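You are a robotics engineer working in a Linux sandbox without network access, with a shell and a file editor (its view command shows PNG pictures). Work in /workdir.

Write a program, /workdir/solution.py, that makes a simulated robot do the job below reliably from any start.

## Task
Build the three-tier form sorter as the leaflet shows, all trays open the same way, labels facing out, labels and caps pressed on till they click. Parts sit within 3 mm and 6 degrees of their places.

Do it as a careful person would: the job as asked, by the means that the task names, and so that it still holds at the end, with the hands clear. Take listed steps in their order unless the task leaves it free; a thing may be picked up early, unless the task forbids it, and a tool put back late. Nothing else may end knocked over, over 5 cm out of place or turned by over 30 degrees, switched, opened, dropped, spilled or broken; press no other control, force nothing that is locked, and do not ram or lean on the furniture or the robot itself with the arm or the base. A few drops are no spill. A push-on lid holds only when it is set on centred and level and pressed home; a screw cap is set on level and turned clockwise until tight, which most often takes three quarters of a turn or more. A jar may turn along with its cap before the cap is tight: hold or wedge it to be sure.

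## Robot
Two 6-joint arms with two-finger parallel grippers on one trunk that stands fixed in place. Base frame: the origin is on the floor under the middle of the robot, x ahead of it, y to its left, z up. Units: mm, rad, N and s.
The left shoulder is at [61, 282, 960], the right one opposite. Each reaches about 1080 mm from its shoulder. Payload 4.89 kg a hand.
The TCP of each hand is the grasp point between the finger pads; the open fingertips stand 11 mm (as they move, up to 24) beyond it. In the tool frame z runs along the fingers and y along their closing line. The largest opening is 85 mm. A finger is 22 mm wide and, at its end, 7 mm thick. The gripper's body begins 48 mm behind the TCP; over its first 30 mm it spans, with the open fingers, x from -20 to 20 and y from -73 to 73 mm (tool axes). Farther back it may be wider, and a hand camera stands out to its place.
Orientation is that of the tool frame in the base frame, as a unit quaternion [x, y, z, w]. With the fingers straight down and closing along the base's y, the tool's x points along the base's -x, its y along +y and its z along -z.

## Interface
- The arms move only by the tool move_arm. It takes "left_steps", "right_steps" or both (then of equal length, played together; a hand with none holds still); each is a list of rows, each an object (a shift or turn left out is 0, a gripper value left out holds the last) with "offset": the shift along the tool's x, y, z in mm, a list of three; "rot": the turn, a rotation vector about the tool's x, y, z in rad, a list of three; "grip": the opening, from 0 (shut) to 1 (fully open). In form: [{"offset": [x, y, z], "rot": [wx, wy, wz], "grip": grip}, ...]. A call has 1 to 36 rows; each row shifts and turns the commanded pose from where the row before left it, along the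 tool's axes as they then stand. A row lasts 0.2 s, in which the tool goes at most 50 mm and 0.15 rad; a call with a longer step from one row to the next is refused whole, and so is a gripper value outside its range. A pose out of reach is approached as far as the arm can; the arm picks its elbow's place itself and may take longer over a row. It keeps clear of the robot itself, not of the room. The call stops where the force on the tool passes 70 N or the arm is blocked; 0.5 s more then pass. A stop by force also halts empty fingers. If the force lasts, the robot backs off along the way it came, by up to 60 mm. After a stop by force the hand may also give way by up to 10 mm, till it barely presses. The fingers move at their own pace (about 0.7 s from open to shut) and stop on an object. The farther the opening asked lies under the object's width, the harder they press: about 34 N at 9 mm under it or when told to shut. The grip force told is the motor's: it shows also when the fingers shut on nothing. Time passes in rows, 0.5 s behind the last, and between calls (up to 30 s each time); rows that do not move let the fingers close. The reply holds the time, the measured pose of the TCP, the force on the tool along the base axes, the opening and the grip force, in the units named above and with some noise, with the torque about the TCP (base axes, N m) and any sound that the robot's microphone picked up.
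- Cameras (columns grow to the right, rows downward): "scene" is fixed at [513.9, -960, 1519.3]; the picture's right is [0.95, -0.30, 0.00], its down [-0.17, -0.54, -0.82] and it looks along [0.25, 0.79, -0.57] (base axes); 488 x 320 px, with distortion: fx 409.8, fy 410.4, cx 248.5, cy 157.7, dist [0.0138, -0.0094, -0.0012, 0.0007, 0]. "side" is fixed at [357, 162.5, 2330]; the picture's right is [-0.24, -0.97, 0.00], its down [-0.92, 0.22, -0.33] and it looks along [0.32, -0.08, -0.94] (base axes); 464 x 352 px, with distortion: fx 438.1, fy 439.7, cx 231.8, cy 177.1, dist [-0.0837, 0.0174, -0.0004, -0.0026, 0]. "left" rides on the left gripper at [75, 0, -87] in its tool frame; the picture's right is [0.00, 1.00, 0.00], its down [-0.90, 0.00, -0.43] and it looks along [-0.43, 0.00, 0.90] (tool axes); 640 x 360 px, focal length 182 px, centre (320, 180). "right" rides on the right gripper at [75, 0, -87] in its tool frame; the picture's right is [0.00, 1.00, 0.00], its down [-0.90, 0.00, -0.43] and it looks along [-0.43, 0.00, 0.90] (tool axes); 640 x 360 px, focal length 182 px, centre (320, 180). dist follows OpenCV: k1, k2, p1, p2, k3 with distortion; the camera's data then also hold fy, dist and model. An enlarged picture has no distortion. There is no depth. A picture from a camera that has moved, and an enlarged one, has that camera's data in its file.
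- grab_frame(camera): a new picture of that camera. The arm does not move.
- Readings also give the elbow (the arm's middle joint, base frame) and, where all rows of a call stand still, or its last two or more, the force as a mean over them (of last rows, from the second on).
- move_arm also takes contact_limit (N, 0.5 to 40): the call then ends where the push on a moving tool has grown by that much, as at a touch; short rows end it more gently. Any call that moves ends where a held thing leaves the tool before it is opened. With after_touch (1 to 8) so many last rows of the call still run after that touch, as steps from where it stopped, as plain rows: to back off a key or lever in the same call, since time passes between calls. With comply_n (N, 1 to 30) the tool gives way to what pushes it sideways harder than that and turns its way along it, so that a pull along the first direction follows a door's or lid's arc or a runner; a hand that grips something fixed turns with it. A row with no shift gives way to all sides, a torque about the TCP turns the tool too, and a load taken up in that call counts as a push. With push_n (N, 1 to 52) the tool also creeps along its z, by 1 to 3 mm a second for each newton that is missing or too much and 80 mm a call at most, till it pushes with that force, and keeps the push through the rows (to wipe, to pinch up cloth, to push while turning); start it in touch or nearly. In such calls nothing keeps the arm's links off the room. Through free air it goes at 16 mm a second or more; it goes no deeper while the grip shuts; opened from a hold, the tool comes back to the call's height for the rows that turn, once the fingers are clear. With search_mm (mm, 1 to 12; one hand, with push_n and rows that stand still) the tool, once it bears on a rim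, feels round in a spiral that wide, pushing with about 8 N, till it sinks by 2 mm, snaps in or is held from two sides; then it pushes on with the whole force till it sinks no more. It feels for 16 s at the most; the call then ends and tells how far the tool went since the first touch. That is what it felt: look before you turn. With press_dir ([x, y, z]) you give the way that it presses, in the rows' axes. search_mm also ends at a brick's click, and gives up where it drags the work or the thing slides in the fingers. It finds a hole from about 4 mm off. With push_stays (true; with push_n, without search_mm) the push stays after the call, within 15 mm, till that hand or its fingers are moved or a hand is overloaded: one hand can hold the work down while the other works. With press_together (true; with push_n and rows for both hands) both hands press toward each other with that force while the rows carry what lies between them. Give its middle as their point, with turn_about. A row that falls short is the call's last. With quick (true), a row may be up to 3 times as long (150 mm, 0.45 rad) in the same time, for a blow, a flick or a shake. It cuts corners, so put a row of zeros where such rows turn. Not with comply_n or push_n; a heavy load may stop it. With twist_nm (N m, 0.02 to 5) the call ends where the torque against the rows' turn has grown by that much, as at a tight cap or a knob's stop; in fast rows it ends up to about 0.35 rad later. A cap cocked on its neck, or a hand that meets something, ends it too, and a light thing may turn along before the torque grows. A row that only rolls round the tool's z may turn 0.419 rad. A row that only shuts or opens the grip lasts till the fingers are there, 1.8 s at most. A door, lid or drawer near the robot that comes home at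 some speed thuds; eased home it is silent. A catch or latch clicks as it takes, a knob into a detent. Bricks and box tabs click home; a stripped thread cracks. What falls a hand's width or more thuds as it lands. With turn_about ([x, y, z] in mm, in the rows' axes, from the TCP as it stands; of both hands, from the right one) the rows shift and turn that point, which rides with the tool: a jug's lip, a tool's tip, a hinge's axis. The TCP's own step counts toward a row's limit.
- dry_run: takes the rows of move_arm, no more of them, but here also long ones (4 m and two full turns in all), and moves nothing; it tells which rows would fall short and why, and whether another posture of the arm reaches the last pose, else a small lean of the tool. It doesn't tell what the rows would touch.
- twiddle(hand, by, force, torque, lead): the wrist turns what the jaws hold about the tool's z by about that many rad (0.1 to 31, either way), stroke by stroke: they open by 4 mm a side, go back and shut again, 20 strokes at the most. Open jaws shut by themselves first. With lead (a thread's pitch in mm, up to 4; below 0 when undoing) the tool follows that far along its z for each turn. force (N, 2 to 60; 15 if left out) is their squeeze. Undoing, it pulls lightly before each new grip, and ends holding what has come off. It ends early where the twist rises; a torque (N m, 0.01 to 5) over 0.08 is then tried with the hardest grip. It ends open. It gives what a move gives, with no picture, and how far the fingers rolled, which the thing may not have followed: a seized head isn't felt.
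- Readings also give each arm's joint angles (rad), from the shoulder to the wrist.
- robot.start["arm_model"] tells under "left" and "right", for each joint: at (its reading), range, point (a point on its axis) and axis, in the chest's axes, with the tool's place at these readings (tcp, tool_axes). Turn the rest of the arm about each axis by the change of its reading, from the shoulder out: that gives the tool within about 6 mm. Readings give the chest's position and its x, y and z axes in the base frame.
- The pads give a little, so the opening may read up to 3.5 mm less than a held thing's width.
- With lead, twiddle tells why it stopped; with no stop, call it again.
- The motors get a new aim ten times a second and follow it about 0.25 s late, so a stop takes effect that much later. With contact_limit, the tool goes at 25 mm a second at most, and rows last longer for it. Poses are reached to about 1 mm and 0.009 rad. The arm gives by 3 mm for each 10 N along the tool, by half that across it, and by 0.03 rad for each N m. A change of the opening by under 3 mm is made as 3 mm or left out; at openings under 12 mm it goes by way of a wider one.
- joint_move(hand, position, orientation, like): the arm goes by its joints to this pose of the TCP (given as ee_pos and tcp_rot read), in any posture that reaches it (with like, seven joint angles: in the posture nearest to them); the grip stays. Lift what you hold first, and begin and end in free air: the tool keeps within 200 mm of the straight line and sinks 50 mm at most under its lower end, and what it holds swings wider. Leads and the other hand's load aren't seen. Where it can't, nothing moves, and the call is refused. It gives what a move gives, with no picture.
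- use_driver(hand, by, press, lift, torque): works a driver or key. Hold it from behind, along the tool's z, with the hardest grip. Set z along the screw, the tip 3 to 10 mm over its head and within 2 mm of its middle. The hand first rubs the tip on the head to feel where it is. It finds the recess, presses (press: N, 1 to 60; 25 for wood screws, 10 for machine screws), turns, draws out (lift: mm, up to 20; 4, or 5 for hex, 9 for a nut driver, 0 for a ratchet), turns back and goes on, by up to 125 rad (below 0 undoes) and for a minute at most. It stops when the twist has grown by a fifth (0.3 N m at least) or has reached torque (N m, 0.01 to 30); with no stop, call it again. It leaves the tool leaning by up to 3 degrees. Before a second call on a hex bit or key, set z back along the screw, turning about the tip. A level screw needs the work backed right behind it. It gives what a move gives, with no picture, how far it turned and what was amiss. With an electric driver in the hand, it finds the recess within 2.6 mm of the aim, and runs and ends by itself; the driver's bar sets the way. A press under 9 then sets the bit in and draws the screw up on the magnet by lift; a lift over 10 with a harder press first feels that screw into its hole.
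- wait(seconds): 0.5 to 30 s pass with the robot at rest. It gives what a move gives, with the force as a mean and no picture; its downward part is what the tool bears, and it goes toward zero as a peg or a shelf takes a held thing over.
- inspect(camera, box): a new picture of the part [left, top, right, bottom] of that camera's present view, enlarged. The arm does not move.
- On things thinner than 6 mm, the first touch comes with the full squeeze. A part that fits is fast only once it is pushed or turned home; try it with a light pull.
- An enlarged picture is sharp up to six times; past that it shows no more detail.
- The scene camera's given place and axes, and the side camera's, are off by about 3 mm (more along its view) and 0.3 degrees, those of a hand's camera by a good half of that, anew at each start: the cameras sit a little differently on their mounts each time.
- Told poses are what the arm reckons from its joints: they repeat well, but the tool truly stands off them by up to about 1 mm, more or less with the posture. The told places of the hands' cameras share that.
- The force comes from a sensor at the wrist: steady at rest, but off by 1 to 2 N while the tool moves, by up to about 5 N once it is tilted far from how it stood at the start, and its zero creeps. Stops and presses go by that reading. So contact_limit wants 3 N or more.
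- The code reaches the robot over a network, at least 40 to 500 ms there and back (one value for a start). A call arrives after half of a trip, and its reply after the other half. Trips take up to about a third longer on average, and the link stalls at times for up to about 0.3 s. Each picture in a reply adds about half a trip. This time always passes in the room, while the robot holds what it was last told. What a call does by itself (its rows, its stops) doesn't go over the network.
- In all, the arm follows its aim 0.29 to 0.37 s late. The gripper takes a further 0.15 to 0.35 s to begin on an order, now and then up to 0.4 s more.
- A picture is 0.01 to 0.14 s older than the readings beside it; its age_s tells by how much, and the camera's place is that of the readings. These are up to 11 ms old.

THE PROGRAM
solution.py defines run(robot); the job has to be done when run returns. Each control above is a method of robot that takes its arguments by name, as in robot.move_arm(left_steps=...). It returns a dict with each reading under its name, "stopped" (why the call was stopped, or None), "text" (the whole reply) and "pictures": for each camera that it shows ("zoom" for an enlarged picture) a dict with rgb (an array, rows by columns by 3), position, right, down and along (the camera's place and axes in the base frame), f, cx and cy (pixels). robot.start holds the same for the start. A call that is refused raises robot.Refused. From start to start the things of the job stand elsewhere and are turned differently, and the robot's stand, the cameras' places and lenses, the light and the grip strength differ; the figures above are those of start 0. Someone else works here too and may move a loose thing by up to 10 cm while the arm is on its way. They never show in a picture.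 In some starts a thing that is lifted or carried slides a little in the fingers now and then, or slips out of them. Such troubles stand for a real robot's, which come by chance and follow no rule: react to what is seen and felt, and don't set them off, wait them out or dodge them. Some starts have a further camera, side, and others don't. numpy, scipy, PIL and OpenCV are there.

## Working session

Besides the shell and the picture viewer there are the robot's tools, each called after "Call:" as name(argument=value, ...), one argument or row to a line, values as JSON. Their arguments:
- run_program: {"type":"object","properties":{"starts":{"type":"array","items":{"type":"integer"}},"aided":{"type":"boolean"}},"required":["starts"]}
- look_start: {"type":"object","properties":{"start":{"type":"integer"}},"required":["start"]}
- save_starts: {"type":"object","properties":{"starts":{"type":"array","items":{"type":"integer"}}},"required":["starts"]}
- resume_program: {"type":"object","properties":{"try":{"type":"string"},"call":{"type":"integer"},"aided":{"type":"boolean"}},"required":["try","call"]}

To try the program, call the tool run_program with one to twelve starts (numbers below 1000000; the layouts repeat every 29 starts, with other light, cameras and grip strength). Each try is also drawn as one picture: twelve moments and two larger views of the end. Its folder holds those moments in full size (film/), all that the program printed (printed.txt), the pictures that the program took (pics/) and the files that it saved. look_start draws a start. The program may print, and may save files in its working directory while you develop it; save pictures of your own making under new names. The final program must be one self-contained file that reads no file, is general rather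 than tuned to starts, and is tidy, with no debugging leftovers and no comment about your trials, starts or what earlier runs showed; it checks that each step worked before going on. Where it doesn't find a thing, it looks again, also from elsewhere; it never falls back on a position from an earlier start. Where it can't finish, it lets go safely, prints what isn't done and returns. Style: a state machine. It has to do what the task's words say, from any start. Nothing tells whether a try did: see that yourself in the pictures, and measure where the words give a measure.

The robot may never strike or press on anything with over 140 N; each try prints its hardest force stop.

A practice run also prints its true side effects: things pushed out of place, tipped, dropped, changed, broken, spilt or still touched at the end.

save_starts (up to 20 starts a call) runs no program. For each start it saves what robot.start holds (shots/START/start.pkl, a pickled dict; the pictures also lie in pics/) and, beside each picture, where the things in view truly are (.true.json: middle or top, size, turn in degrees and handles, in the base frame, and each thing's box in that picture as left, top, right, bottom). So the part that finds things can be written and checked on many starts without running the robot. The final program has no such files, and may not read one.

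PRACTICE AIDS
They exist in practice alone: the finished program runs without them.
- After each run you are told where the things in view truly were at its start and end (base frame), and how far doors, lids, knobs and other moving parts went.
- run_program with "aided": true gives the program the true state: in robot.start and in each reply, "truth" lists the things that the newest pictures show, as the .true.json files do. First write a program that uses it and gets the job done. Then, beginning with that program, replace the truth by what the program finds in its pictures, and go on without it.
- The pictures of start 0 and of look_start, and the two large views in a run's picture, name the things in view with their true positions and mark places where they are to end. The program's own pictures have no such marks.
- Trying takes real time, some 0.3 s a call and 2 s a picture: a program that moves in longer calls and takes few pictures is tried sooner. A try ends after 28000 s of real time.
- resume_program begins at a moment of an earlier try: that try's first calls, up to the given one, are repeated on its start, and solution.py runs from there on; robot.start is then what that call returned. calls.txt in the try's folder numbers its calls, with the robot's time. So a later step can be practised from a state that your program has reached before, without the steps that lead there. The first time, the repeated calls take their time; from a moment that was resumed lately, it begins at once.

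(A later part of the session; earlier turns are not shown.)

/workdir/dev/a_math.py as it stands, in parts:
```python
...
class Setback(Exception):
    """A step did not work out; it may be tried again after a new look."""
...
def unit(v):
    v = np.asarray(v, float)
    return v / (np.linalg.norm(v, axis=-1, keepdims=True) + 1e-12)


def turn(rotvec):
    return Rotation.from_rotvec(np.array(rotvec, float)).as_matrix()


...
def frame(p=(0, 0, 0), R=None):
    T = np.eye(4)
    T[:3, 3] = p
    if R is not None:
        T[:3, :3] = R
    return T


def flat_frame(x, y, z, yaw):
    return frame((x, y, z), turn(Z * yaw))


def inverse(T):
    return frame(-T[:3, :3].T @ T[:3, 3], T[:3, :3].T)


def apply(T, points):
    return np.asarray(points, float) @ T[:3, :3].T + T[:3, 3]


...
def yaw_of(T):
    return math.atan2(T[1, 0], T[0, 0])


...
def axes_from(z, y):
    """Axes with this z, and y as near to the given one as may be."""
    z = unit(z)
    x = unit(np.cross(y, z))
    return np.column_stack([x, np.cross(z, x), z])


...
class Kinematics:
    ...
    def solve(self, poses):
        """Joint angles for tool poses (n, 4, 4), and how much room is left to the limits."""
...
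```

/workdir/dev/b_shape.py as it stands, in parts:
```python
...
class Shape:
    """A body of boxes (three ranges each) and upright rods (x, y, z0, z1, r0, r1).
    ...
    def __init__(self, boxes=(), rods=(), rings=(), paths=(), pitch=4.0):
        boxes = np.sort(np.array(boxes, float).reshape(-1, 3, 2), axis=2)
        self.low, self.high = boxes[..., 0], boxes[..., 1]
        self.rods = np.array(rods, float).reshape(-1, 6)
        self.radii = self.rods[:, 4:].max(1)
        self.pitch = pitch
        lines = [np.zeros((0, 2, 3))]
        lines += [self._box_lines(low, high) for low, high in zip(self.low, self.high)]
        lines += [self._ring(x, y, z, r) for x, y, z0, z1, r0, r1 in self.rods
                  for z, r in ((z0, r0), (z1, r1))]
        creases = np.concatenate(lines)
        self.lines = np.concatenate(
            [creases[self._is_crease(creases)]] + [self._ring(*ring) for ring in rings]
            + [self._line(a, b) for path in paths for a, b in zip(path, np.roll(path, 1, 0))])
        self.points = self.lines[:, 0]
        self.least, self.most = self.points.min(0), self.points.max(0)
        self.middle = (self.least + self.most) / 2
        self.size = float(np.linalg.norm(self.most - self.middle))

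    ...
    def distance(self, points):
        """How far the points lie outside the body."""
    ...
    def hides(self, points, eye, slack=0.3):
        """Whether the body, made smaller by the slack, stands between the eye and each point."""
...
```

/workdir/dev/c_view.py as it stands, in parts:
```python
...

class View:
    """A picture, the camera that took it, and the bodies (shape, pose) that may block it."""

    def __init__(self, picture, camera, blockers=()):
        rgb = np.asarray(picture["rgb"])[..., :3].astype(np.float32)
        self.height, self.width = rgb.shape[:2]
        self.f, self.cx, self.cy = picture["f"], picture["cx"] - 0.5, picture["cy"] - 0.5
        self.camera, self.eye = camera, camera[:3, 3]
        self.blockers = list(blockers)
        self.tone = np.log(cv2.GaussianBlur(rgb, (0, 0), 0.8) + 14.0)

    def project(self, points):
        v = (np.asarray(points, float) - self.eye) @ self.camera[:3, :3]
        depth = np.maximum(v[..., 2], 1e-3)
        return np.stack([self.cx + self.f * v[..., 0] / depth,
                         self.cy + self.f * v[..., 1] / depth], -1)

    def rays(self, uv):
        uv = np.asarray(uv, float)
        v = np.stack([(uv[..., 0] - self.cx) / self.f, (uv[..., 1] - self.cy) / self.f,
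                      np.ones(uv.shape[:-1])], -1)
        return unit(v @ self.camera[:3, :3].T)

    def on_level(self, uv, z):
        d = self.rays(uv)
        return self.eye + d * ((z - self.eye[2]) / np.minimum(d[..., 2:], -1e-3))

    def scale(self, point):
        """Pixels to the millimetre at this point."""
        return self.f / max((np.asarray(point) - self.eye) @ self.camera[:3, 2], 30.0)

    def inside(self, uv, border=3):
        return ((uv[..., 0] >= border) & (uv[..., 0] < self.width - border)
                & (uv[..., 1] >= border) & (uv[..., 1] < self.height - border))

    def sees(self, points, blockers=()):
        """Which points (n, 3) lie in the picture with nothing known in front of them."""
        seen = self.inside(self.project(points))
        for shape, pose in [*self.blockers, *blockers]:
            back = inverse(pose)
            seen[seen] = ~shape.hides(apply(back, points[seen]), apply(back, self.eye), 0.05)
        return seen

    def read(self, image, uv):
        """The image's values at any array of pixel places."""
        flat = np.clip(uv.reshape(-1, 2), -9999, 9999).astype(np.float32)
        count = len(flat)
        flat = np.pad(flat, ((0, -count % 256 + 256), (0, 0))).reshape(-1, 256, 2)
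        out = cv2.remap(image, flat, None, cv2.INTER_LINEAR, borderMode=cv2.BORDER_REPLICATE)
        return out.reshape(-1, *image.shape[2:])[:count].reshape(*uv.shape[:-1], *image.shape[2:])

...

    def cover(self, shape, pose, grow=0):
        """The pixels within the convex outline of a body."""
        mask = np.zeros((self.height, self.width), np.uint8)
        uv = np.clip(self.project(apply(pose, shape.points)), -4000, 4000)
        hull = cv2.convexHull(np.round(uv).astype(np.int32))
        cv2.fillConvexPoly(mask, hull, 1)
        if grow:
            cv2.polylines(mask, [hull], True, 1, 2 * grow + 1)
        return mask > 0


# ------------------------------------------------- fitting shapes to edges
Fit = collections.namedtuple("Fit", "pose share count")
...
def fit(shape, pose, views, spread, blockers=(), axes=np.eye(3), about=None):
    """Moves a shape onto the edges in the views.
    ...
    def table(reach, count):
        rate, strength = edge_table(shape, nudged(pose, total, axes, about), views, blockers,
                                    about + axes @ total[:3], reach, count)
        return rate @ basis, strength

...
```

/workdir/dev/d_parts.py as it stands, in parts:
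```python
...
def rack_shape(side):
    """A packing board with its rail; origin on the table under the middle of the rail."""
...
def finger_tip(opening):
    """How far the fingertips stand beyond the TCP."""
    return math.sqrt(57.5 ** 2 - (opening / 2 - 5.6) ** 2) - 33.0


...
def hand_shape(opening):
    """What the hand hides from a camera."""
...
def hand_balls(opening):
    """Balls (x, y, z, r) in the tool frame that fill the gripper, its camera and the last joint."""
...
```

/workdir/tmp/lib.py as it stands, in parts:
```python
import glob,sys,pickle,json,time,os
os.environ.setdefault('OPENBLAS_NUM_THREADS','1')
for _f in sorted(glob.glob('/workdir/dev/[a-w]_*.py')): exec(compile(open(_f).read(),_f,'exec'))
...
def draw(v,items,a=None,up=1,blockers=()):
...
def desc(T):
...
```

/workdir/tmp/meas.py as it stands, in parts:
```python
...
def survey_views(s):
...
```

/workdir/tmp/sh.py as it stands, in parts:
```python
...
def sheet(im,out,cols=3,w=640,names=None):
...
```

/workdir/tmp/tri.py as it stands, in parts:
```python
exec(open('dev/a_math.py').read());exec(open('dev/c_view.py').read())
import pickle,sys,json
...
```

View /workdir/tmp/a.png

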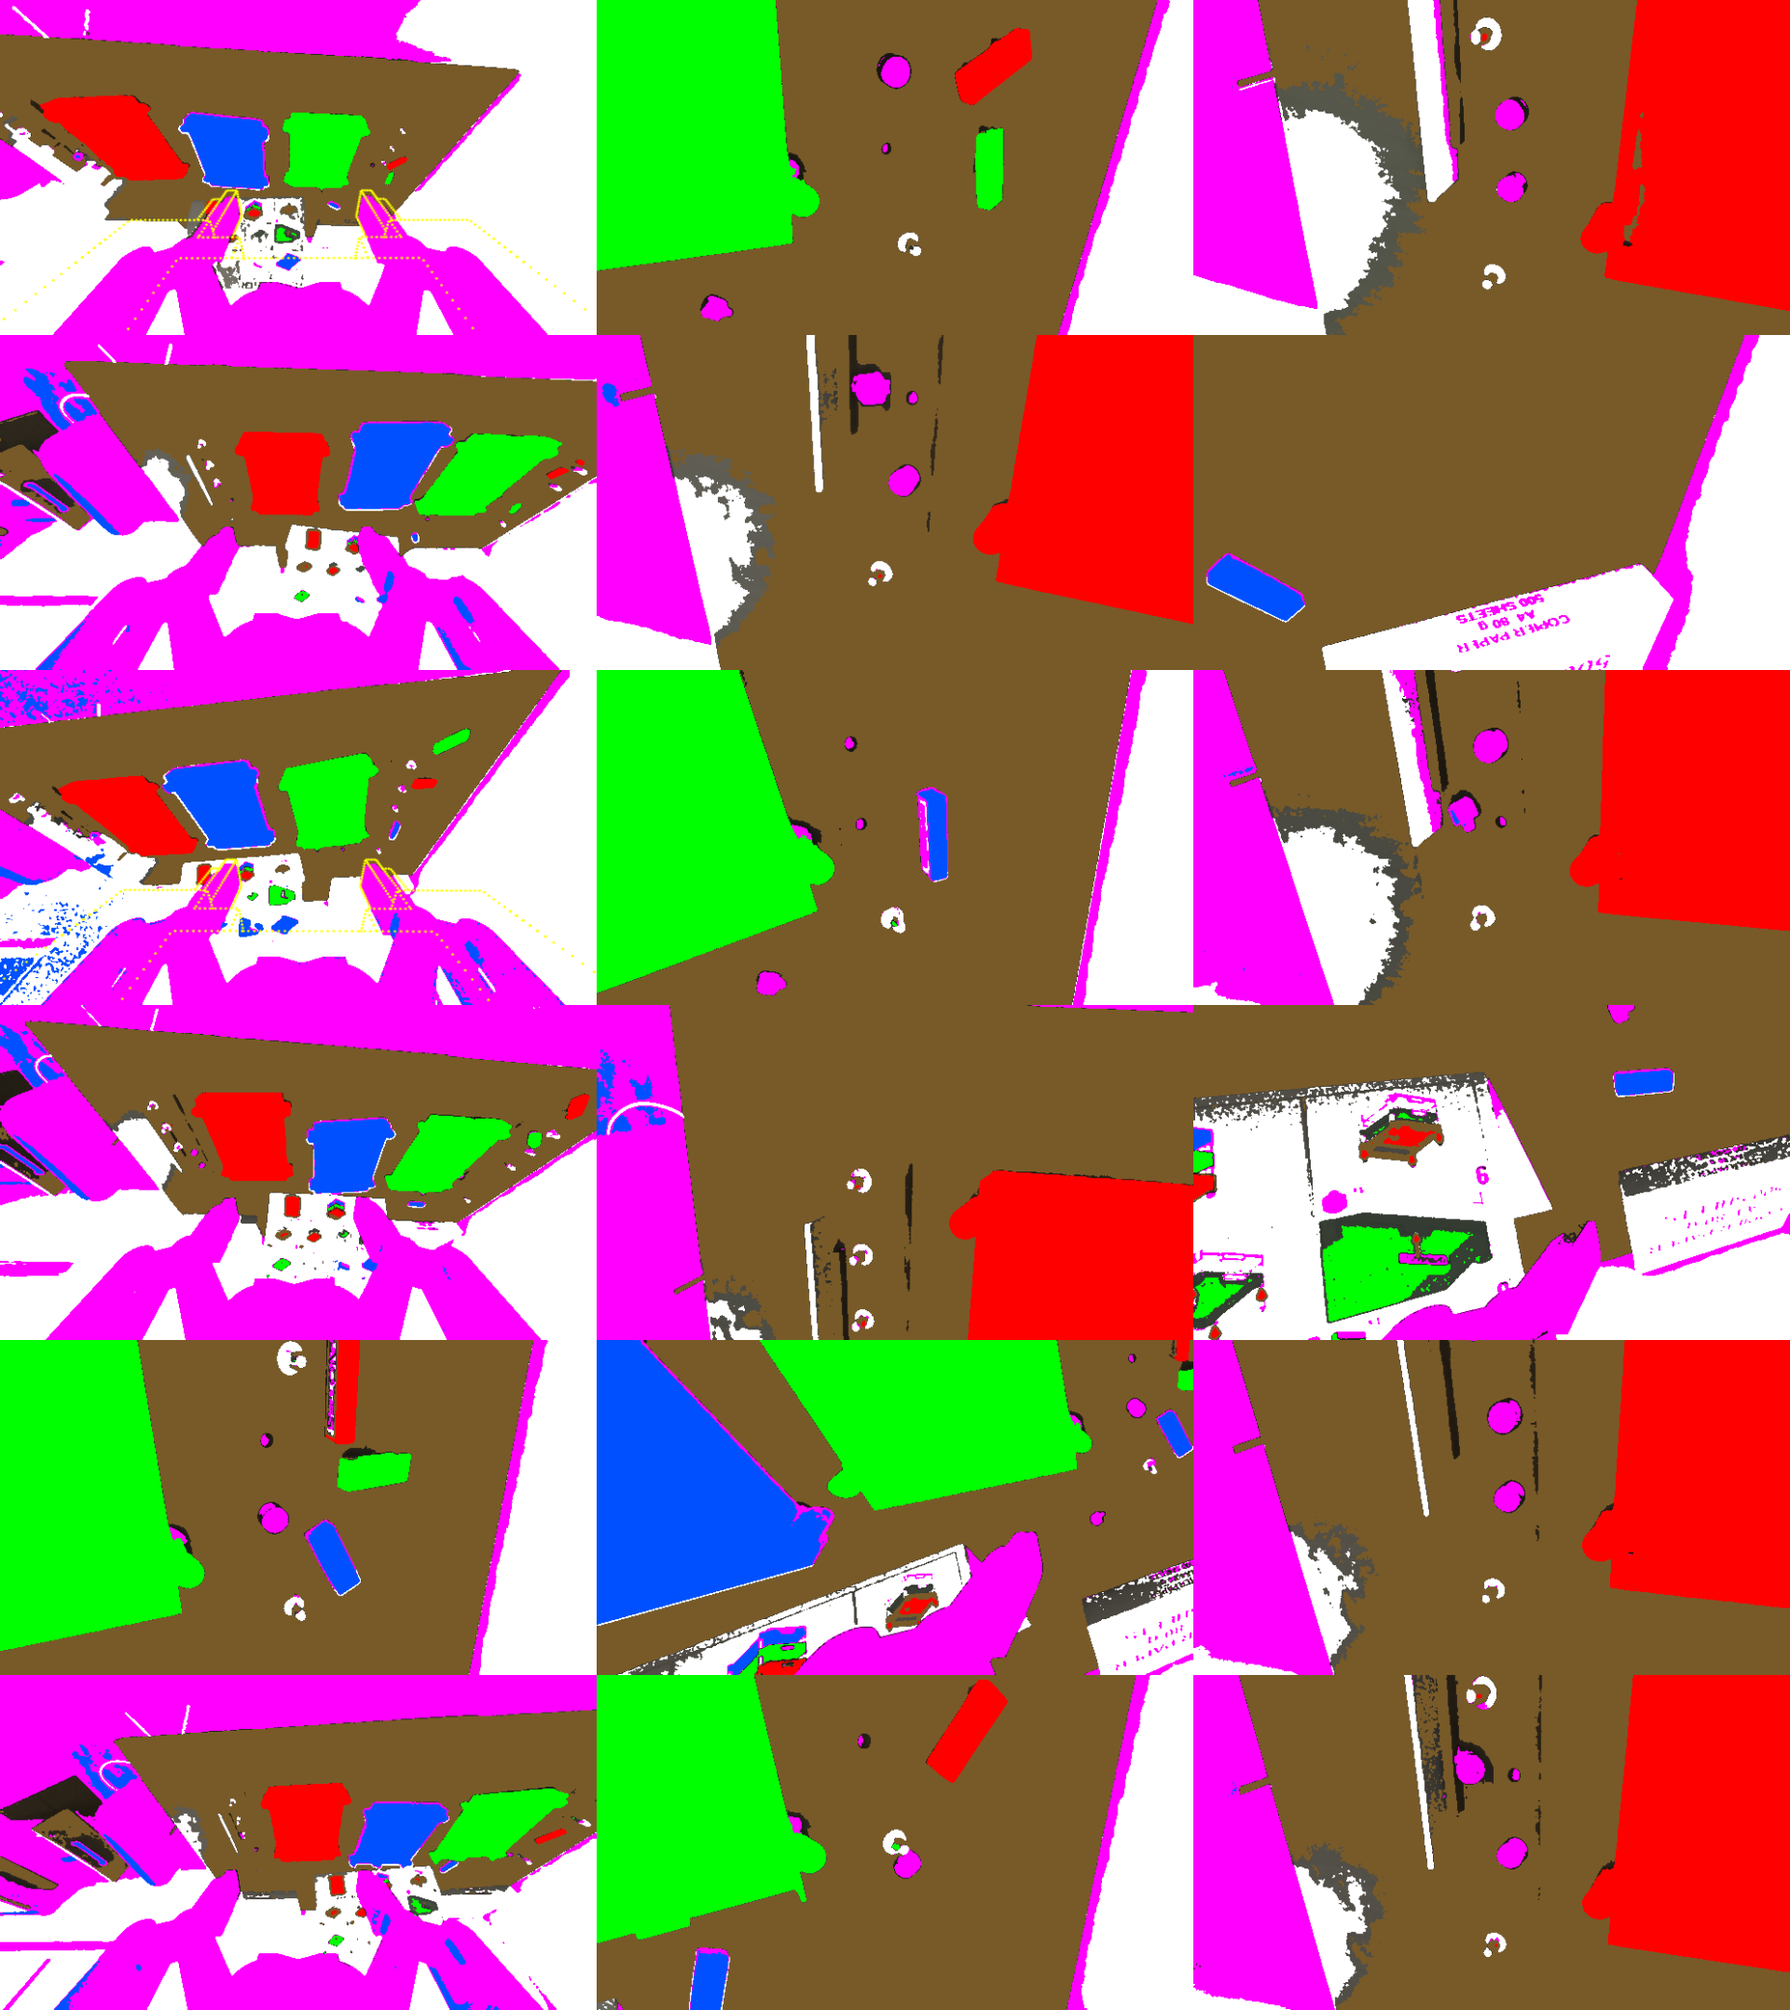

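```bash
cd /workdir; python - <<'E'
s=open('dev/c_view.py').read()
s=s.replace('''    def __init__(self, picture, camera, blockers=()):
        rgb = np.asarray(picture["rgb"])[..., :3].astype(np.float32)
        self.height, self.width = rgb.shape[:2]
        self.f, self.cx, self.cy = picture["f"], picture["cx"] - 0.5, picture["cy"] - 0.5
        self.camera, self.eye = camera, camera[:3, 3]
        self.blockers = list(blockers)
        self.tone = np.log(cv2.GaussianBlur(rgb, (0, 0), 0.8) + 14.0)
''','''    def __init__(self, picture, camera, blockers=()):
        rgb = np.asarray(picture["rgb"])[..., :3].astype(np.float32)
        self.height, self.width = rgb.shape[:2]
        self.f, self.cx, self.cy = picture["f"], picture["cx"] - 0.5, picture["cy"] - 0.5
        self.camera, self.eye = camera, camera[:3, 3]
        self.blockers = list(blockers)
        self.tone = np.log(cv2.GaussianBlur(rgb, (0, 0), 0.8) + 14.0)
        self.light, self.warmth = self._wood()
        self.masks = {}

    def _wood(self):
        """The brightness and the warmth (red over blue) of the bare wood."""
        r, g, b = self.tone[::4, ::4].reshape(-1, 3).T
        wood = (r - b > 0.18) & (r - g > -0.12) & (r - g < 0.35) & (g - b > 0.12) & (g > 4.0)
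        if wood.mean() < 0.01:
            return float(np.percentile(g, 75)), 0.45
        return float(np.median(g[wood])), float(np.median((r - b)[wood]))

    def mask(self, colour):
        """The pixels that have a colour, as ones among zeros."""
        if colour not in self.masks:
            r, g, b = cv2.split(self.tone)
            plain = (r - b < 0.45 * self.warmth) & (b - r < 0.35) & (np.abs(2 * g - r - b) < 0.24)
            brightest = np.maximum(np.maximum(r, g), b)
            self.masks[colour] = {
                "red": lambda: (r - g > 0.4) & (r - g > 1.6 * (g - b)),
                "green": lambda: (g - r > 0.17) & (g - b > 0.08),
                "blue": lambda: (b - r > 0.25) & (b - g > 0.08),
                "black": lambda: plain & (g < self.light - 0.3) | (brightest < self.light - 0.95),
                "pale": lambda: plain & (g >= self.light - 0.3),
                "wood": lambda: ((r - b > 0.6 * self.warmth) & (r - g < 0.4) & (g - r < 0.15)
                                 & (g > self.light - 0.8)),
            }[colour]().astype(np.uint8)
        return self.masks[colour]

    def shows(self, colour, points):
        """Whether the picture has the colour where these points lie."""
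        uv = self.project(points)
        return (self.read(self.mask(colour), uv) > 0) & self.inside(uv)
''')
s=s.replace('''
    def cover(self, shape, pose, grow=0):
        """The pixels within the convex outline of a body."""
        mask = np.zeros((self.height, self.width), np.uint8)
        uv = np.clip(self.project(apply(pose, shape.points)), -4000, 4000)
        hull = cv2.convexHull(np.round(uv).astype(np.int32))
        cv2.fillConvexPoly(mask, hull, 1)
        if grow:
            cv2.polylines(mask, [hull], True, 1, 2 * grow + 1)
        return mask > 0
''','''
    def blobs(self, colour, level, width, least, most):
        """Middles of the patches of a colour that are as wide and as large (mm, mm2) as asked."""
        scale = self.scale(self.on_level((self.width / 2, self.height / 3), level))
        disc = cv2.getStructuringElement(cv2.MORPH_ELLIPSE, (1 + 2 * int(0.4 * width * scale),) * 2)
        mask = cv2.morphologyEx(self.mask(colour), cv2.MORPH_OPEN, disc)
        _, _, stats, middles = cv2.connectedComponentsWithStats(mask)
        found = []
        for pixels, uv in zip(stats[1:, cv2.CC_STAT_AREA], middles[1:]):
            point = self.on_level(uv, level)
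            area = pixels * (self.rays(uv) @ self.camera[:3, 2]) / self.scale(point) ** 2
            if least < area < most and self.sees(point[None])[0]:
                found.append(uv)
        return found
''')
s=s.replace('''        for shape, pose in [*self.blockers, *blockers]:
            back = inverse(pose)
            seen[seen] = ~shape.hides(apply(back, points[seen]), apply(back, self.eye), 0.05)
        return seen
''','''        seen[seen] = in_sight(points[seen], self.eye, [*self.blockers, *blockers])
        return seen
''')
s=s.replace('''class View:''','''def in_sight(points, eye, bodies):
    """Which points (n, 3) have none of the bodies (shape, pose) between them and the eye."""
    free = np.ones(len(points), bool)
    way = points - eye
    length = np.einsum("ij,ij->i", way, way) + 1e-9
    for shape, pose in bodies:
        middle = apply(pose, shape.middle) - eye
        miss = middle - way * np.clip(way @ middle / length, 0, 1)[:, None]
        near = free & (np.einsum("ij,ij->i", miss, miss) < shape.size ** 2)
        if near.any():
            back = inverse(pose)
            free[near] = ~shape.hides(apply(back, points[near]), apply(back, eye), 0.05)
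    return free


class View:''')
open('dev/c_view.py','w').write(s)
s=open('dev/b_shape.py').read()
s=s.replace('''        self.least, self.most = self.points.min(0), self.points.max(0)
''','''        extent = np.vstack([self.points, self.low, self.high])
        self.least, self.most = extent.min(0), extent.max(0)
''')
open('dev/b_shape.py','w').write(s)
E
rm dev/e_colour.py
cat > dev/e_kinds.py <<'E'


# ------------------------------------------- how each kind may be held and laid

def pinches(shape, middle, closing, ahead, angles, reaches, slides):
    """Tool poses in a part's frame, with the width held and a cost for a poor hold.

    The fingers close along one axis through the middle and point along `ahead`, turned about
    that axis by the angles. Their tips pass the middle by a reach and stand aside by a slide.
    """
    middle, closing = np.array(middle, float), unit(closing)
    run = np.arange(0, 43, 0.1)
    half = run[np.argmax(shape.distance(middle + run[:, None] * closing) > -1e-6)]
    pad = np.array([(x, 0, -z) for x in range(-10, 11, 2) for z in range(1, 36, 2)], float)
    pad[:, 2] += finger_tip(2 * half)
    balls = hand_balls(round(2 * half + 6))
    found = []
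    for angle, reach, slide in itertools.product(angles, reaches, slides):
        R = axes_from(turn(closing * math.radians(angle)) @ ahead, closing)
        pose = frame(middle + R @ (slide, 0, reach - finger_tip(2 * half)), R)
        touched = pad[shape.distance(apply(pose, pad + (half - 0.25) * Y)) < 0]
        free = (shape.distance(apply(pose, balls[:, :3])) - balls[:, 3]).min()
        if len(touched) >= 6 and free > 1.5:
            spread = np.linalg.norm(touched - touched.mean(0), axis=1).mean()
            cost = 5 / spread + 0.01 * abs(slide)
            found += [(pose, 2 * half, cost), (pose @ frame(R=turn(Z * np.pi)), 2 * half, cost)]
    return found


class Kind:
    """What like parts share: the shape, the turns that leave it as it was, holds and rests."""

    def __init__(self, shape, turns, holds, rests=(), entry=0.0):
        self.shape, self.entry = shape, entry
        self.turns = np.array([frame(R=R) for R in turns])
        self.holds, self.widths, self.costs = (np.array(column) for column in zip(*holds))
        self.rests = [frame(Z * -(shape.points @ R[2]).min(), R) for R in rests]


def make_kinds():
    """The kinds of parts; `entry` is how far above its seat a part first meets its mate."""
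    spins = [turn(Z * angle) for angle in np.radians(np.arange(0, 360, 20))]
    flips = [np.eye(3), turn(X * np.pi), turn(Y * np.pi), turn(Z * np.pi)]
    circle, side = np.arange(0, 360, 18), turn(Y * np.pi / 2)
    kinds = {}
    for name, shape in (("tray", PLAIN_TRAY), ("top tray", TOP_TRAY)):
        holds = [hold for y in (-81.5, 81.5) for hold in pinches(
            shape, (0, y, 20), Y, -Z, range(-40, 41, 10), (5, 9), (-16, 0, 16))]
        kinds[name] = Kind(shape, flips[:1], holds, flips[:1], 14)
    holds = [hold for z in (0, 9) for hold in pinches(
        RISER_SHAPE, (0, 0, z), Y, -Z, (0, 15, 30, 40, 50, 60, 75, 90), (5, 9, 14), (0,))]
    kinds["riser"] = Kind(RISER_SHAPE, spins + [R @ flips[1] for R in spins], holds, [side], 14)
    holds = pinches(CAP_SHAPE, (0, 0, 0), Y, -Z, range(0, 181, 15), (1, 3, 5.5, 8), (-4, 0, 4))
    holds += pinches(CAP_SHAPE, (0, 0, -4), Z, X, (0,), (4, 7), (-4, 0, 4))
    kinds["cap"] = Kind(CAP_SHAPE, spins, holds, [side], 8)
    holds = pinches(LABEL_SHAPE, (0, 0, 0), Y, -Z, circle, (0, 2, 4.5, 8), (-4, 0, 4))
    for y in (-16, 0, 16):
        holds += pinches(LABEL_SHAPE, (0, y, 0), X, -Z, circle, (0, 4, 8), (0,))
        holds += pinches(LABEL_SHAPE, (0, y, 0), Z, X, circle, (-3, 0, 4), (0,))
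    kinds["label"] = Kind(LABEL_SHAPE, flips[:1], holds, [flips[0], side, side.T], 10)
    holds = [hold for y in (0, 25, 50) for hold in pinches(
        DIVIDER_SHAPE, (0, y, 10), X, -Z, range(-50, 51, 10), (8, 14), (0,))]
    kinds["divider"] = Kind(DIVIDER_SHAPE, flips, holds, (), 33)
    return kinds


class Part:
    """One thing of the kit. Its pose is None while its place isn't known."""

    def __init__(self, name, kind, colour):
        self.name, self.kind, self.colour = name, kind, colour
        self.shape = kind.shape
        self.pose = None
        self.held = False
        self.seated = False
        self.sure = False
E
cat > dev/f_find.py <<'E'


# ---------------------------------------------------- finding things in views

def level_grid(origin, xs, ys, z):
    x, y = np.meshgrid(xs, ys, indexing="ij")
    return apply(origin, np.stack([x, y, np.full(x.shape, float(z))], -1))


def find_table(views, level):
    """The frame at the table's front left corner, x toward the back."""
    grid = level_grid(np.eye(4), np.arange(300, 1300, 4), np.arange(-1000, 1100, 4), level)
    wood = sum(view.shows("wood", grid) for view in views) > 0
    labels, _ = ndimage.label(ndimage.binary_opening(wood, iterations=2))
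    top = labels == np.bincount(labels[labels > 0], minlength=1).argmax()
    if not 20000 < top.sum() < 90000:
        raise Setback("the table's top is not seen")
    rim = grid[top & ~ndimage.binary_erosion(top)]

    def straightest(direction, sign):
        along = sign * rim @ direction
        counts, bins = np.histogram(along, np.arange(along.max() - 150, along.max() + 4, 2))
        counts = np.convolve(counts, np.ones(3), "same")
        return counts.max(), sign * (bins[counts.argmax()] + 1)

    yaw = max(np.arange(-0.35, 0.35, 0.003), key=lambda a: straightest(turn(Z * a)[:, 0], -1)[0])
    R = turn(Z * yaw)
    return frame(R @ (straightest(R[:, 0], -1)[1], straightest(R[:, 1], 1)[1], level), R)


def find_backdrop(views, table, start):
    """Stepped blocks that cover whatever stands on the table from a depth on."""
    xs, ys = np.arange(start, 700, 3), np.arange(-1200, -12, 3)
    grid = level_grid(table, xs, ys, 0)
    paper = sum(view.shows("pale", grid) for view in views) > 0
    free = sum(view.shows("wood", grid) & view.sees(grid.reshape(-1, 3)).reshape(paper.shape)
               for view in views) > 0
    taken = ndimage.binary_opening(~ndimage.binary_opening(free, iterations=2), iterations=2)
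    taken &= ndimage.binary_dilation(ndimage.binary_opening(taken & paper, iterations=3), iterations=3)
    taken[-1] = True
    front = xs[taken.argmax(0)] - 6
    blocks, first = [], 0
    for k in range(1, len(ys) + 1):
        if k == len(ys) or np.ptp(front[first:k + 1]) > 15:
            x, span = front[first:k].min(), (ys[first] - 3, ys[k - 1] + 3)
            blocks.append((Shape([[(x + 0.27 * z, 800), span, (z, z + 80)] for z in range(0, 300, 80)],
                                 pitch=1000), table))
            first = k
    return blocks


def fit_tray(part, guess, views, spread, bodies=()):
    """The better of the two ways round in which a level tray may stand."""
    fits = [fit(part.shape, guess @ frame(R=turn(Z * angle)), views, spread, bodies)
            for angle in (0, np.pi)]
    return max(fits, key=lambda found: found.share)


def find_tray(part, views, level):
    """A level tray whose floor lies near this height."""
    grid = level_grid(np.eye(4), np.arange(400, 1300, 3), np.arange(-900, 900, 3), level + 22)
    best = Fit(None, 0.0, 0)
    for view in views:
        labels, count = ndimage.label(ndimage.binary_opening(view.shows(part.colour, grid), iterations=3))
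        for label in range(1, count + 1):
            cells = grid[labels == label][:, :2].astype(np.float32)
            if not 20000 < 9 * len(cells) < 75000:
                continue
            (x, y), (length, width), angle = cv2.minAreaRect(cells)
            guess = flat_frame(x, y, level, math.radians(angle + (90 if width > length else 0)))
            rough = fit(part.shape, guess, views, (14, 14, 5, 0, 0, 0.1))
            found = fit_tray(part, rough.pose, views, (3, 3, 3, 0, 0, 0.02))
            best = max(best, found, key=lambda each: each.share)
    return best.pose if best.share > 0.35 else None


def find_rack(views, table, middle, side):
    """The packing board on one side of the base tray, by the risers that stand in its rail."""
    level = table[2, 3] + RAIL_TOP + 42
    tops = np.array([view.on_level(uv, level) for view in views
                     for uv in view.blobs("pale", level, 0, 25, 260)]).reshape(-1, 3)
    across = side * (tops - middle) @ table[:3, 1]
    tops = tops[(across > 200) & (across < 560)]
    best, guess = 0.0, None
    for top, slot, yaw in itertools.product(tops, RAIL_RISERS, np.arange(-0.3, 0.3, 0.015)):
        along = turn(Z * yaw) @ table[:3, 0]
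        places = top + np.outer(np.array(RAIL_RISERS) - slot, along)
        near = np.exp(-((places[:, None] - tops) ** 2).sum(2) / 50).sum(1)
        if np.sqrt(near).sum() > best:
            best = np.sqrt(near).sum()
            guess = flat_frame(*(top - slot * along)[:2], table[2, 3], yaw + yaw_of(table))
    return guess if best > 2.6 else None


class Silhouette:
    """How far places lie outside the patch of a colour near a point, as one view has it."""

    def __init__(self, view, colour, point, size, bodies, convex):
        self.eye, self.depth = view.eye, np.linalg.norm(point - view.eye)
        self.axes = axes_from(point - view.eye, view.camera[:3, 1])
        self.half = int(2 * (size + 14))
        steps = np.arange(-self.half, self.half + 1) / 2
        plane = level_grid(frame(point, self.axes), steps, steps, 0)
        ground = view.on_level(view.project(plane[::3, ::3]), point[2] + 2)
        blocked = ~view.sees(ground.reshape(-1, 3), bodies).reshape(ground.shape[:2])
        blocked = np.kron(blocked, np.ones((3, 3), bool))[:len(steps), :len(steps)]
        mask = ndimage.binary_opening(view.shows(colour, plane) & ~blocked, iterations=1 if convex else 3)
        labels, count = ndimage.label(mask)
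        weight = np.exp(-(steps[:, None] ** 2 + steps ** 2) / size ** 2)
        self.area, self.middle = 0.0, point
        if count:
            mask = labels == 1 + np.argmax(ndimage.sum(weight, labels, range(1, count + 1)))
            if convex:
                hull = cv2.convexHull(np.argwhere(mask)[:, ::-1].astype(np.int32))
                mask = cv2.fillConvexPoly(np.zeros(mask.shape, np.uint8), hull, 1) > 0
            self.area, self.middle = mask.sum() / 4, plane[mask].mean(0)
        room = ndimage.binary_fill_holes(mask) | blocked
        outside = (ndimage.distance_transform_edt(~room) - ndimage.distance_transform_edt(room)) / 2
        self.misfit = np.logaddexp(0, 1.5 * outside) / 1.5

    def cost(self, points):
        v = (points - self.eye) @ self.axes
        cell = np.clip(np.rint(2 * self.depth * v[..., :2] / v[..., 2:]) + self.half, 0, 2 * self.half)
        return self.misfit[cell[..., 0].astype(int), cell[..., 1].astype(int)].mean(-1)


def crossing(outlines, point):
    """Where the rays through the middles of the patches meet."""
    A, b = 0.01 * np.eye(3), 0.01 * point
    for outline in outlines:
        ray = unit(outline.middle - outline.eye)
        across = np.eye(3) - np.outer(ray, ray)
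        A, b = A + across, b + across @ outline.eye
    return np.linalg.solve(A, b)


def identify(part, point, views, bodies):
    """The pose of a small loose part near the point, from its outline in two or more views."""
    shape, convex = part.shape, not len(part.shape.rods)
    for _ in range(2):
        outlines = [Silhouette(view, part.colour, point, shape.size, bodies, convex)
                    for view in views if view.sees(point[None])[0]]
        outlines = [outline for outline in outlines if outline.area > 80]
        if len(outlines) < 2:
            return None
        point = crossing(outlines, point)
    points = shape.points[::len(shape.points) // 48]
    rng = np.random.default_rng(2)
    resting = [turn(Z * yaw) @ R for yaw in np.arange(0, 2 * np.pi, 0.2)
               for R in (np.eye(3), turn(Y * np.pi / 2), turn(X * np.pi))]
    R = np.concatenate([resting, Rotation.random(500, random_state=rng).as_matrix()])
    p = np.tile(point, (len(R), 1))

    def cost(p, R):
        placed = p[..., None, :] + points @ np.swapaxes(R, -1, -2)
        return sum(outline.cost(placed) for outline in outlines) / len(outlines)

    keep = np.argsort(cost(p, R))[:48]
    p, R, rows = p[keep], R[keep], np.arange(len(keep))
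    for width in 0.8 ** np.arange(12):
        step = rng.normal(size=(len(p), 24, 6)) * width * (2, 2, 2, 0.15, 0.15, 0.15)
        step[:, 0] = 0
        tried = (p[:, None] + step[..., :3], turn(step[..., 3:].reshape(-1, 3)).reshape(len(p), -1, 3, 3) @ R[:, None])
        best = cost(*tried).argmin(1)
        p, R = tried[0][rows, best], tried[1][rows, best]
    sunk = np.maximum(-clearance(p[:, None] + points @ np.swapaxes(R, 1, 2), 0.0, bodies) - 1.5, 0)
    chosen = []
    for k in np.argsort(cost(p, R) + 0.03 * sunk):
        placed = p[k] + points @ R[k].T
        if len(chosen) < 5 and all(shape.distance(apply(inverse(other), placed)).max() > 2 for other in chosen):
            chosen.append(frame(p[k], R[k]))
    best, worth = None, 0.0
    for pose in chosen:
        found = fit(shape, pose, views, (1.5, 1.5, 1.5, 0.12, 0.12, 0.12), bodies)
        sunk = max(-clearance(apply(found.pose, points)[None], 0.0, bodies)[0] - 1.5, 0)
        merit = found.share - 0.5 * cost(found.pose[:3, 3], found.pose[:3, :3]) - 0.05 * sunk
        if merit > worth:
            best, worth = found.pose, merit
    return best


def label_facing(part, pose, views, bodies):
    """The label's pose with the slot down and the window in front, or None if these aren't seen."""
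    def face(normal, *groups):
        for view in views:
            if unit(view.eye - pose[:3, 3]) @ pose[:3, :3] @ normal > 0.28:
                placed = [apply(pose, group) for group in groups]
                if view.sees(np.vstack(placed), bodies).mean() > 0.8:
                    yield view, placed

    slot, window = [], []
    for sign in (-1, 1):
        line = [(x, y, 10 * sign) for x in (-1, 0, 1) for y in range(-12, 13, 4)]
        ends = [(x, y, 10 * sign) for x in (-2, 0, 2) for y in (-24, -21, 21, 24)]
        for view, placed in face(sign * Z, line, ends):
            inner, outer = (np.median(view.read(view.tone, view.project(p)).max(1)) for p in placed)
            slot.append(sign * np.clip(outer - inner - 0.17, -0.17, 0.3))
        pane = [(6 * sign, y, z) for y in range(-20, 21, 4) for z in (-4, 0, 4)]
        for view, placed in face(sign * X, pane):
            window.append(sign * (0.55 - view.shows(part.colour, placed[0]).mean()))
    if abs(sum(slot)) < 0.08 or abs(sum(window)) < 0.2:
        return None
    x, z = -np.sign(sum(window)), -np.sign(sum(slot))
    return pose @ frame(R=np.diag([x, x * z, z]))


def clearance(points, radii, bodies, enough=60.0):
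    """For each set of balls (n, m, 3), the least gap to the bodies, up to `enough`."""
    gaps = np.full(points.shape[:2], enough)
    radii = np.broadcast_to(radii, gaps.shape)
    low, high = points.min((0, 1)) - radii.max() - enough, points.max((0, 1)) + radii.max() + enough
    for shape, pose in bodies:
        middle = apply(pose, shape.middle)
        extent = np.abs(pose[:3, :3]) @ (shape.most - shape.middle)
        if (middle + extent < low).any() or (middle - extent > high).any():
            continue
        near = points[..., 2] - radii < middle[2] + extent[2] + enough
        local = apply(inverse(pose), points[near])
        close = (np.abs(local - shape.middle) - (shape.most - shape.middle)).max(1) < radii[near] + enough
        near[near] = close
        gaps[near] = np.minimum(gaps[near], shape.distance(local[close]) - radii[near])
    return gaps.min(1)
E
cat > tmp/t5.py <<'E'
exec(open('tmp/meas.py').read().split("if __name__")[0])
t0=time.time(); K=make_kinds(); print({k:len(v.holds) for k,v in K.items()},time.time()-t0)
ims=[]
for s in (29,31,34,38,40,44):
    S,V=survey_views(s)
    for x,v in zip(S,V): v.blockers=[(hand_shape(85),x['tool'])]
    T={}
    for f in glob.glob(f'shots/{s%29}/pics/*.true.json'):
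        for t in json.load(open(f))['things']: T[t['name']]=t
    t0=time.time(); table=find_table(V[:2],740.); print(s,'table',desc(table),round(time.time()-t0,2))
    bodies=[]
    for c in ('blue','green','red'):
        p=Part(c,K['top tray' if c=='red' else 'tray'],c); t0=time.time(); p.pose=find_tray(p,V[:2],744.); t=T[c+' form tray']
        print('  ',c,desc(p.pose),t['centre'],t['yaw']+90,round(time.time()-t0,2)); bodies.append((p.shape,p.pose))
    tiles=[v for x,v in zip(S,V) if x['tag'][:3] in('til','mid','sec')]
    for side in (1,-1):
        t0=time.time(); g=find_rack(tiles,table,bodies[0][1][:3,3],side); r=fit(rack_shape(side),g,tiles,(4,4,.5,0,0,.02),bodies); print('   rack',desc(g),desc(r.pose),round(r.share,2),round(time.time()-t0,2))
        bodies.append((rack_shape(side),r.pose))
        for x in RAIL_RISERS:
            q=fit(RISER_SHAPE,r.pose@frame((x,0,44)),tiles,(2,2,1,.01,.01,0),bodies); print('      riser',(inverse(r.pose)@q.pose)[:3,3],round(q.share,2),q.count,end=''); bodies.append((RISER_SHAPE,q.pose))
        print()
        for x in RAIL_CAPS:
            q=fit(CAP_SHAPE,r.pose@frame((x,0,31)),tiles,(2,2,1,.01,.01,0),bodies); print('      cap',(inverse(r.pose)@q.pose)[:3,3],round(q.share,2),q.count,end='')
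        print()
    q=fit(DIVIDER_SHAPE,r.pose@flat_frame(0,-50,28,np.pi/2),tiles,(15,2,1,.03,.01,.01),bodies); print('   div',desc(q.pose),round(q.share,2),T['divider']['centre']); bodies.append((DIVIDER_SHAPE,q.pose))
    t0=time.time(); back=find_backdrop(V[:13],table,385); print('   back',len(back),round(time.time()-t0,2))
    a=draw(V[0],bodies); 
    for sh,P in back:
        u=V[0].project(apply(P,[sh.least,(sh.least[0],sh.most[1],0)])).astype(int); cv2.line(a,tuple(u[0].tolist()),tuple(u[1].tolist()),(255,0,0),2)
    ims.append(a)
    bodies.append((Shape([[(0,750),(-1200,0),(-40,0)]],pitch=1000),table))
    for c in ('blue','green','red'):
        t=T[c+' label clip']; p=Part(c,K['label'],c); t0=time.time(); P=identify(p,np.array(t['centre'])+(4,-4,3),tiles,bodies)
        if P is None: print('   label',c,None); continue
        Q=label_facing(p,P,tiles,bodies); print('   label',c,desc(P if Q is None else Q),Q is not None,t['centre'],t['yaw'],t['tilt'],round(time.time()-t0,2))
    t=T['corner cap']; p=Part('cap',K['cap'],'black'); t0=time.time(); P=identify(p,np.array(t['centre'])+(4,-4,3),tiles,bodies); print('   cap',None if P is None else desc(P@frame((0,0,-4))),t['centre'],t['yaw'],t['tilt'],round(time.time()-t0,2))
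sheet(ims,'tmp/a.png',2,900)
E
python tmp/t5.py
```

```text
{'tray': 176, 'top tray': 176, 'riser': 94, 'cap': 312, 'label': 1120, 'divider': 120} 0.5166492462158203
29 table [618.36 661.57 740.00] yaw -3.21 tilt 0.00 0.06
   blue [831.88 50.55 736.78] yaw -6.67 tilt 0.00 [830.0, 50.0, 758.0] -6.0 0.79
   green [820.27 289.05 745.38] yaw -3.13 tilt 0.00 [819.0, 288.0, 766.0] -3.0 0.8
   red [783.25 -192.93 743.06] yaw 2.19 tilt 0.00 [782.0, -193.0, 766.0] 2.0 0.93
   rack [827.16 437.76 740.00] yaw -3.21 tilt 0.00 [827.56 438.46 739.62] yaw -2.96 tilt 0.00 0.78 0.34
      riser [-114.83    0.11   44.07] 0.7 212      riser [-69.08  -0.01  44.22] 0.66 314      riser [-22.99   0.32  43.9 ] 0.74 366      riser [115.15  -0.06  43.82] 0.71 340
      cap [23.14  0.14 30.74] 0.75 298      cap [72.51 -0.93 31.35] 0.26 341
   rack [786.72 -340.90 740.00] yaw 1.09 tilt 0.00 [787.14 -342.85 739.78] yaw 1.97 tilt 0.00 0.67 0.27
      riser [-114.99   -0.42   44.08] 0.73 106      riser [-69.07  -0.3   44.3 ] 0.77 213      riser [-23.11  -0.12  44.19] 0.77 318      riser [115.04  -0.13  43.65] 0.76 218
      cap [22.98 -0.17 30.88] 0.78 134      cap [69.05 -0.14 30.86] 0.82 134
   div [788.81 -393.12 767.61] yaw 91.90 tilt 0.92 0.96 [789.0, -393.0, 768.0]
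   back 32 0.58
   label blue None
   label green [928.14 524.20 751.66] yaw 96.97 tilt 41.10 False [927.0, 521.0, 750.0] -173.0 119 0.97
   label red [856.50 516.43 749.02] yaw 86.50 tilt 82.80 True [856.0, 513.0, 754.0] -67.0 84 1.18
   cap None [851.0, 437.0, 767.0] 177.0 0 1.16
31 table [599.07 573.48 740.00] yaw -2.18 tilt 0.00 0.05
   blue [774.75 -13.44 738.14] yaw 0.53 tilt 0.00 [774.0, -15.0, 758.0] 0.0 0.79
   green [796.21 216.36 746.08] yaw -2.71 tilt 0.00 [797.0, 216.0, 766.0] -3.0 0.77
   red [790.27 -263.05 744.84] yaw -1.75 tilt 0.00 [790.0, -264.0, 766.0] -2.0 0.89
   rack [802.43 364.31 740.00] yaw -3.04 tilt 0.00 [803.49 365.85 739.66] yaw -2.56 tilt 0.00 0.77 0.35
      riser [-115.13    0.21   44.04] 0.72 212      riser [-69.42  -0.    44.33] 0.72 318      riser [-22.8    0.68  43.33] 0.75 387      riser [114.86   0.06  43.86] 0.71 368
      cap [28.02 -0.44 31.39] 0.3 340      cap [72.34 -1.01 31.42] 0.21 338
   rack [781.69 -411.10 740.00] yaw -2.18 tilt 0.00 [783.91 -412.93 739.90] yaw -1.89 tilt 0.00 0.71 0.22
      riser [-115.25   -0.23   43.98] 0.66 107      riser [-69.16  -0.48  43.79] 0.71 158      riser [-23.19  -0.66  43.83] 0.65 185      riser [115.08   0.01  43.88] 0.75 184
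      cap [19.02 -3.13 31.03] 0.32 244      cap [69.33 -0.05 30.84] 0.74 134
   div [782.06 -463.15 767.71] yaw 88.17 tilt 0.94 0.95 [783.0, -464.0, 768.0]
   back 21 0.38
   label blue None
   label green [911.35 442.74 756.00] yaw 127.01 tilt 24.24 False [916.0, 443.0, 752.0] -146.0 101 0.75
   label red [772.00 438.16 750.62] yaw 53.49 tilt 158.08 False [769.0, 433.0, 754.0] 141.0 90 0.81
   cap [974.31 204.06 745.36] yaw 50.29 tilt 154.93 [973.0, 201.0, 749.0] 92.0 90 0.79
34 table [523.05 623.71 740.00] yaw 4.87 tilt 0.00 0.04
   blue [787.61 52.48 737.58] yaw 6.67 tilt 0.00 [787.0, 52.0, 758.0] 7.0 1.28
   green [772.93 301.88 745.46] yaw 11.21 tilt 0.00 [773.0, 301.0, 766.0] 11.0 0.67
   red [815.42 -182.30 744.03] yaw 5.36 tilt 0.00 [814.0, -182.0, 766.0] 5.0 0.79
   rack [758.53 434.57 740.00] yaw 4.87 tilt 0.00 [758.91 435.79 739.67] yaw 5.27 tilt 0.00 0.79 0.26
      riser [-115.19    0.15   44.06] 0.71 214      riser [-69.42  -0.06  44.34] 0.65 308      riser [-23.26   0.4   43.89] 0.77 280      riser [114.57   0.24  43.62] 0.63 365
      cap [26.55  1.8  31.6 ] 0.3 325      cap [71.05  0.96 31.48] 0.25 341
   rack [825.95 -330.51 740.00] yaw 4.01 tilt 0.00 [827.82 -332.05 739.98] yaw 5.05 tilt 0.00 0.69 0.19
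      riser [-115.15   -0.2    43.97] 0.68 106      riser [-69.11  -0.27  44.07] 0.76 212      riser [-23.03  -0.15  44.02] 0.77 211      riser [115.21  -0.01  43.93] 0.82 184
      cap [23.27 -0.31 31.14] 0.82 203      cap [65.05 -3.15 30.95] 0.41 166
   div [832.21 -382.20 767.74] yaw 95.01 tilt 0.70 0.96 [832.0, -381.0, 768.0]
   back 11 0.49
   label blue [844.85 495.47 762.02] yaw 95.30 tilt 145.93 False [844.0, 493.0, 758.0] 5.0 0 0.83
   label green [624.77 506.98 758.45] yaw -41.55 tilt 69.86 False [623.0, 514.0, 751.0] 115.0 93 0.44
   label red [705.92 506.86 757.14] yaw -14.31 tilt 150.76 False [707.0, 509.0, 754.0] 84.0 87 0.49
   cap [947.06 291.54 751.41] yaw -108.21 tilt 146.59 [951.0, 292.0, 749.0] -131.0 90 0.47
38 table [621.36 516.01 740.00] yaw -4.07 tilt 0.00 0.04
   blue [830.31 -101.16 737.47] yaw 4.36 tilt 0.00 [831.0, -102.0, 758.0] 4.0 0.68
   green [817.24 142.52 746.50] yaw -4.22 tilt 0.00 [819.0, 142.0, 766.0] -4.0 0.69
   red [764.18 -343.13 744.77] yaw -0.40 tilt 0.00 [765.0, -343.0, 766.0] 0.0 0.76
   rack [828.72 290.13 740.00] yaw -4.07 tilt 0.00 [828.26 291.09 739.62] yaw -4.17 tilt 0.00 0.83 0.42
      riser [-114.84    0.1    44.05] 0.77 212      riser [-68.96  -0.06  44.19] 0.71 268      riser [-22.87   0.27  43.95] 0.75 366      riser [115.     0.02  43.83] 0.69 314
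      cap [28.35 -0.2  31.32] 0.35 389      cap [73.55 -1.31 31.33] 0.31 341
   rack [762.13 -490.86 740.00] yaw -0.63 tilt 0.00 [763.73 -492.82 739.76] yaw -0.26 tilt 0.00 0.72 0.25
      riser [-114.9     0.04   44.03] 0.76 106      riser [-68.85  -0.11  44.04] 0.79 213      riser [-22.67  -0.16  43.95] 0.76 278      riser [115.1   -0.15  44.01] 0.83 245
      cap [23.5  -0.42 30.92] 0.81 170      cap [69.48 -0.25 30.97] 0.82 134
   div [763.78 -543.08 767.31] yaw 89.58 tilt 0.52 0.96 [764.0, -543.0, 768.0]
   back 21 0.51
   label blue None
   label green [762.65 366.35 748.31] yaw 131.35 tilt 19.85 False [766.0, 360.0, 754.0] 39.0 90 0.73
   label red [683.87 380.76 752.59] yaw -11.89 tilt 118.50 False [686.0, 383.0, 746.0] 38.0 90 0.56
   cap [891.71 261.28 751.23] yaw 151.13 tilt 21.88 [893.0, 257.0, 757.0] -167.0 90 0.91
40 table [533.20 711.94 740.00] yaw 3.32 tilt 0.00 0.04
   blue [808.18 131.11 738.10] yaw 3.35 tilt 0.00 [807.0, 130.0, 758.0] 4.0 0.69
   green [756.79 369.95 745.65] yaw 0.28 tilt 0.00 [756.0, 368.0, 766.0] 0.0 0.66
   red [792.43 -104.49 744.85] yaw 5.07 tilt 0.00 [791.0, -104.0, 766.0] 5.0 0.81
   rack [754.84 517.89 740.00] yaw -0.11 tilt 0.00 [755.65 519.31 739.72] yaw 0.22 tilt 0.00 0.72 0.34
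      riser [-115.22    0.12   43.97] 0.78 202      riser [-69.47   0.03  44.32] 0.74 319      riser [-23.31   0.22  43.9 ] 0.83 347      riser [114.48   0.03  43.8 ] 0.75 365
      cap [25.95  1.4  31.39] 0.26 340      cap [68.92  0.19 30.98] 0.86 338
   rack [802.58 -251.05 740.00] yaw 4.18 tilt 0.00 [804.20 -253.49 739.96] yaw 4.70 tilt 0.00 0.67 0.23
      riser [-115.12   -0.16   44.  ] 0.67 106      riser [-69.25  -0.15  44.13] 0.71 212      riser [-23.16  -0.04  44.28] 0.7 212      riser [114.83  -0.14  43.88] 0.76 184
      cap [22.94 -0.06 31.43] 0.83 198      cap [69.04 -0.26 30.85] 0.78 134
   div [808.28 -303.73 767.71] yaw 94.61 tilt 0.95 0.96 [808.0, -304.0, 768.0]
   back 33 0.54
   label blue [872.30 568.47 755.47] yaw 117.30 tilt 26.75 False [869.0, 570.0, 754.0] -153.0 90 0.92
   label green [808.45 598.83 755.41] yaw -164.09 tilt 126.92 False [808.0, 599.0, 753.0] 86.0 89 0.77
   label red [757.85 577.99 747.90] yaw 90.83 tilt 25.14 False [755.0, 568.0, 758.0] 0.0 0 0.88
   cap [968.46 469.45 751.45] yaw -51.71 tilt 142.62 [968.0, 471.0, 749.0] 34.0 90 0.95
44 table [549.13 609.16 740.00] yaw 2.81 tilt 0.00 0.04
   blue [862.66 34.12 738.38] yaw 179.66 tilt 0.00 [863.0, 35.0, 758.0] 180.0 0.7
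   green [825.54 270.76 746.80] yaw -173.78 tilt 0.00 [825.0, 271.0, 766.0] 186.0 0.72
   red [812.26 -209.59 746.03] yaw 3.14 tilt 0.00 [813.0, -209.0, 766.0] 3.0 0.73
   rack [779.64 409.09 740.00] yaw 2.81 tilt 0.00 [779.74 409.89 739.70] yaw 3.01 tilt 0.00 0.81 0.31
      riser [-114.97    0.24   43.99] 0.85 220      riser [-68.93   0.19  43.98] 0.77 216      riser [-23.14   0.29  44.06] 0.83 298      riser [115.11   0.13  43.58] 0.72 365
      cap [27.55  1.43 31.29] 0.28 294      cap [72.77  1.94 31.63] 0.31 377
   rack [819.01 -357.57 740.00] yaw 1.95 tilt 0.00 [820.84 -359.04 740.00] yaw 2.98 tilt 0.00 0.72 0.18
      riser [-115.32   -0.3    44.03] 0.8 106      riser [-69.4   -0.24  44.21] 0.75 213      riser [-23.28  -0.2   44.  ] 0.75 290      riser [114.8   -0.01  43.83] 0.84 184
      cap [19.5  -3.69 31.1 ] 0.35 177      cap [68.98 -0.15 30.89] 0.82 134
   div [823.04 -409.26 767.72] yaw 92.97 tilt 0.88 0.95 [824.0, -409.0, 768.0]
   back 28 0.41
   label blue None
   label green [668.96 469.03 753.24] yaw 109.28 tilt 46.48 True [669.0, 466.0, 754.0] -164.0 90 0.38
   label red [852.27 488.34 750.98] yaw 50.74 tilt 47.46 True [850.0, 485.0, 754.0] 143.0 90 0.73
   cap [931.72 446.94 746.67] yaw 133.19 tilt 96.09 [932.0, 448.0, 752.0] 10.0 134 0.68
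```

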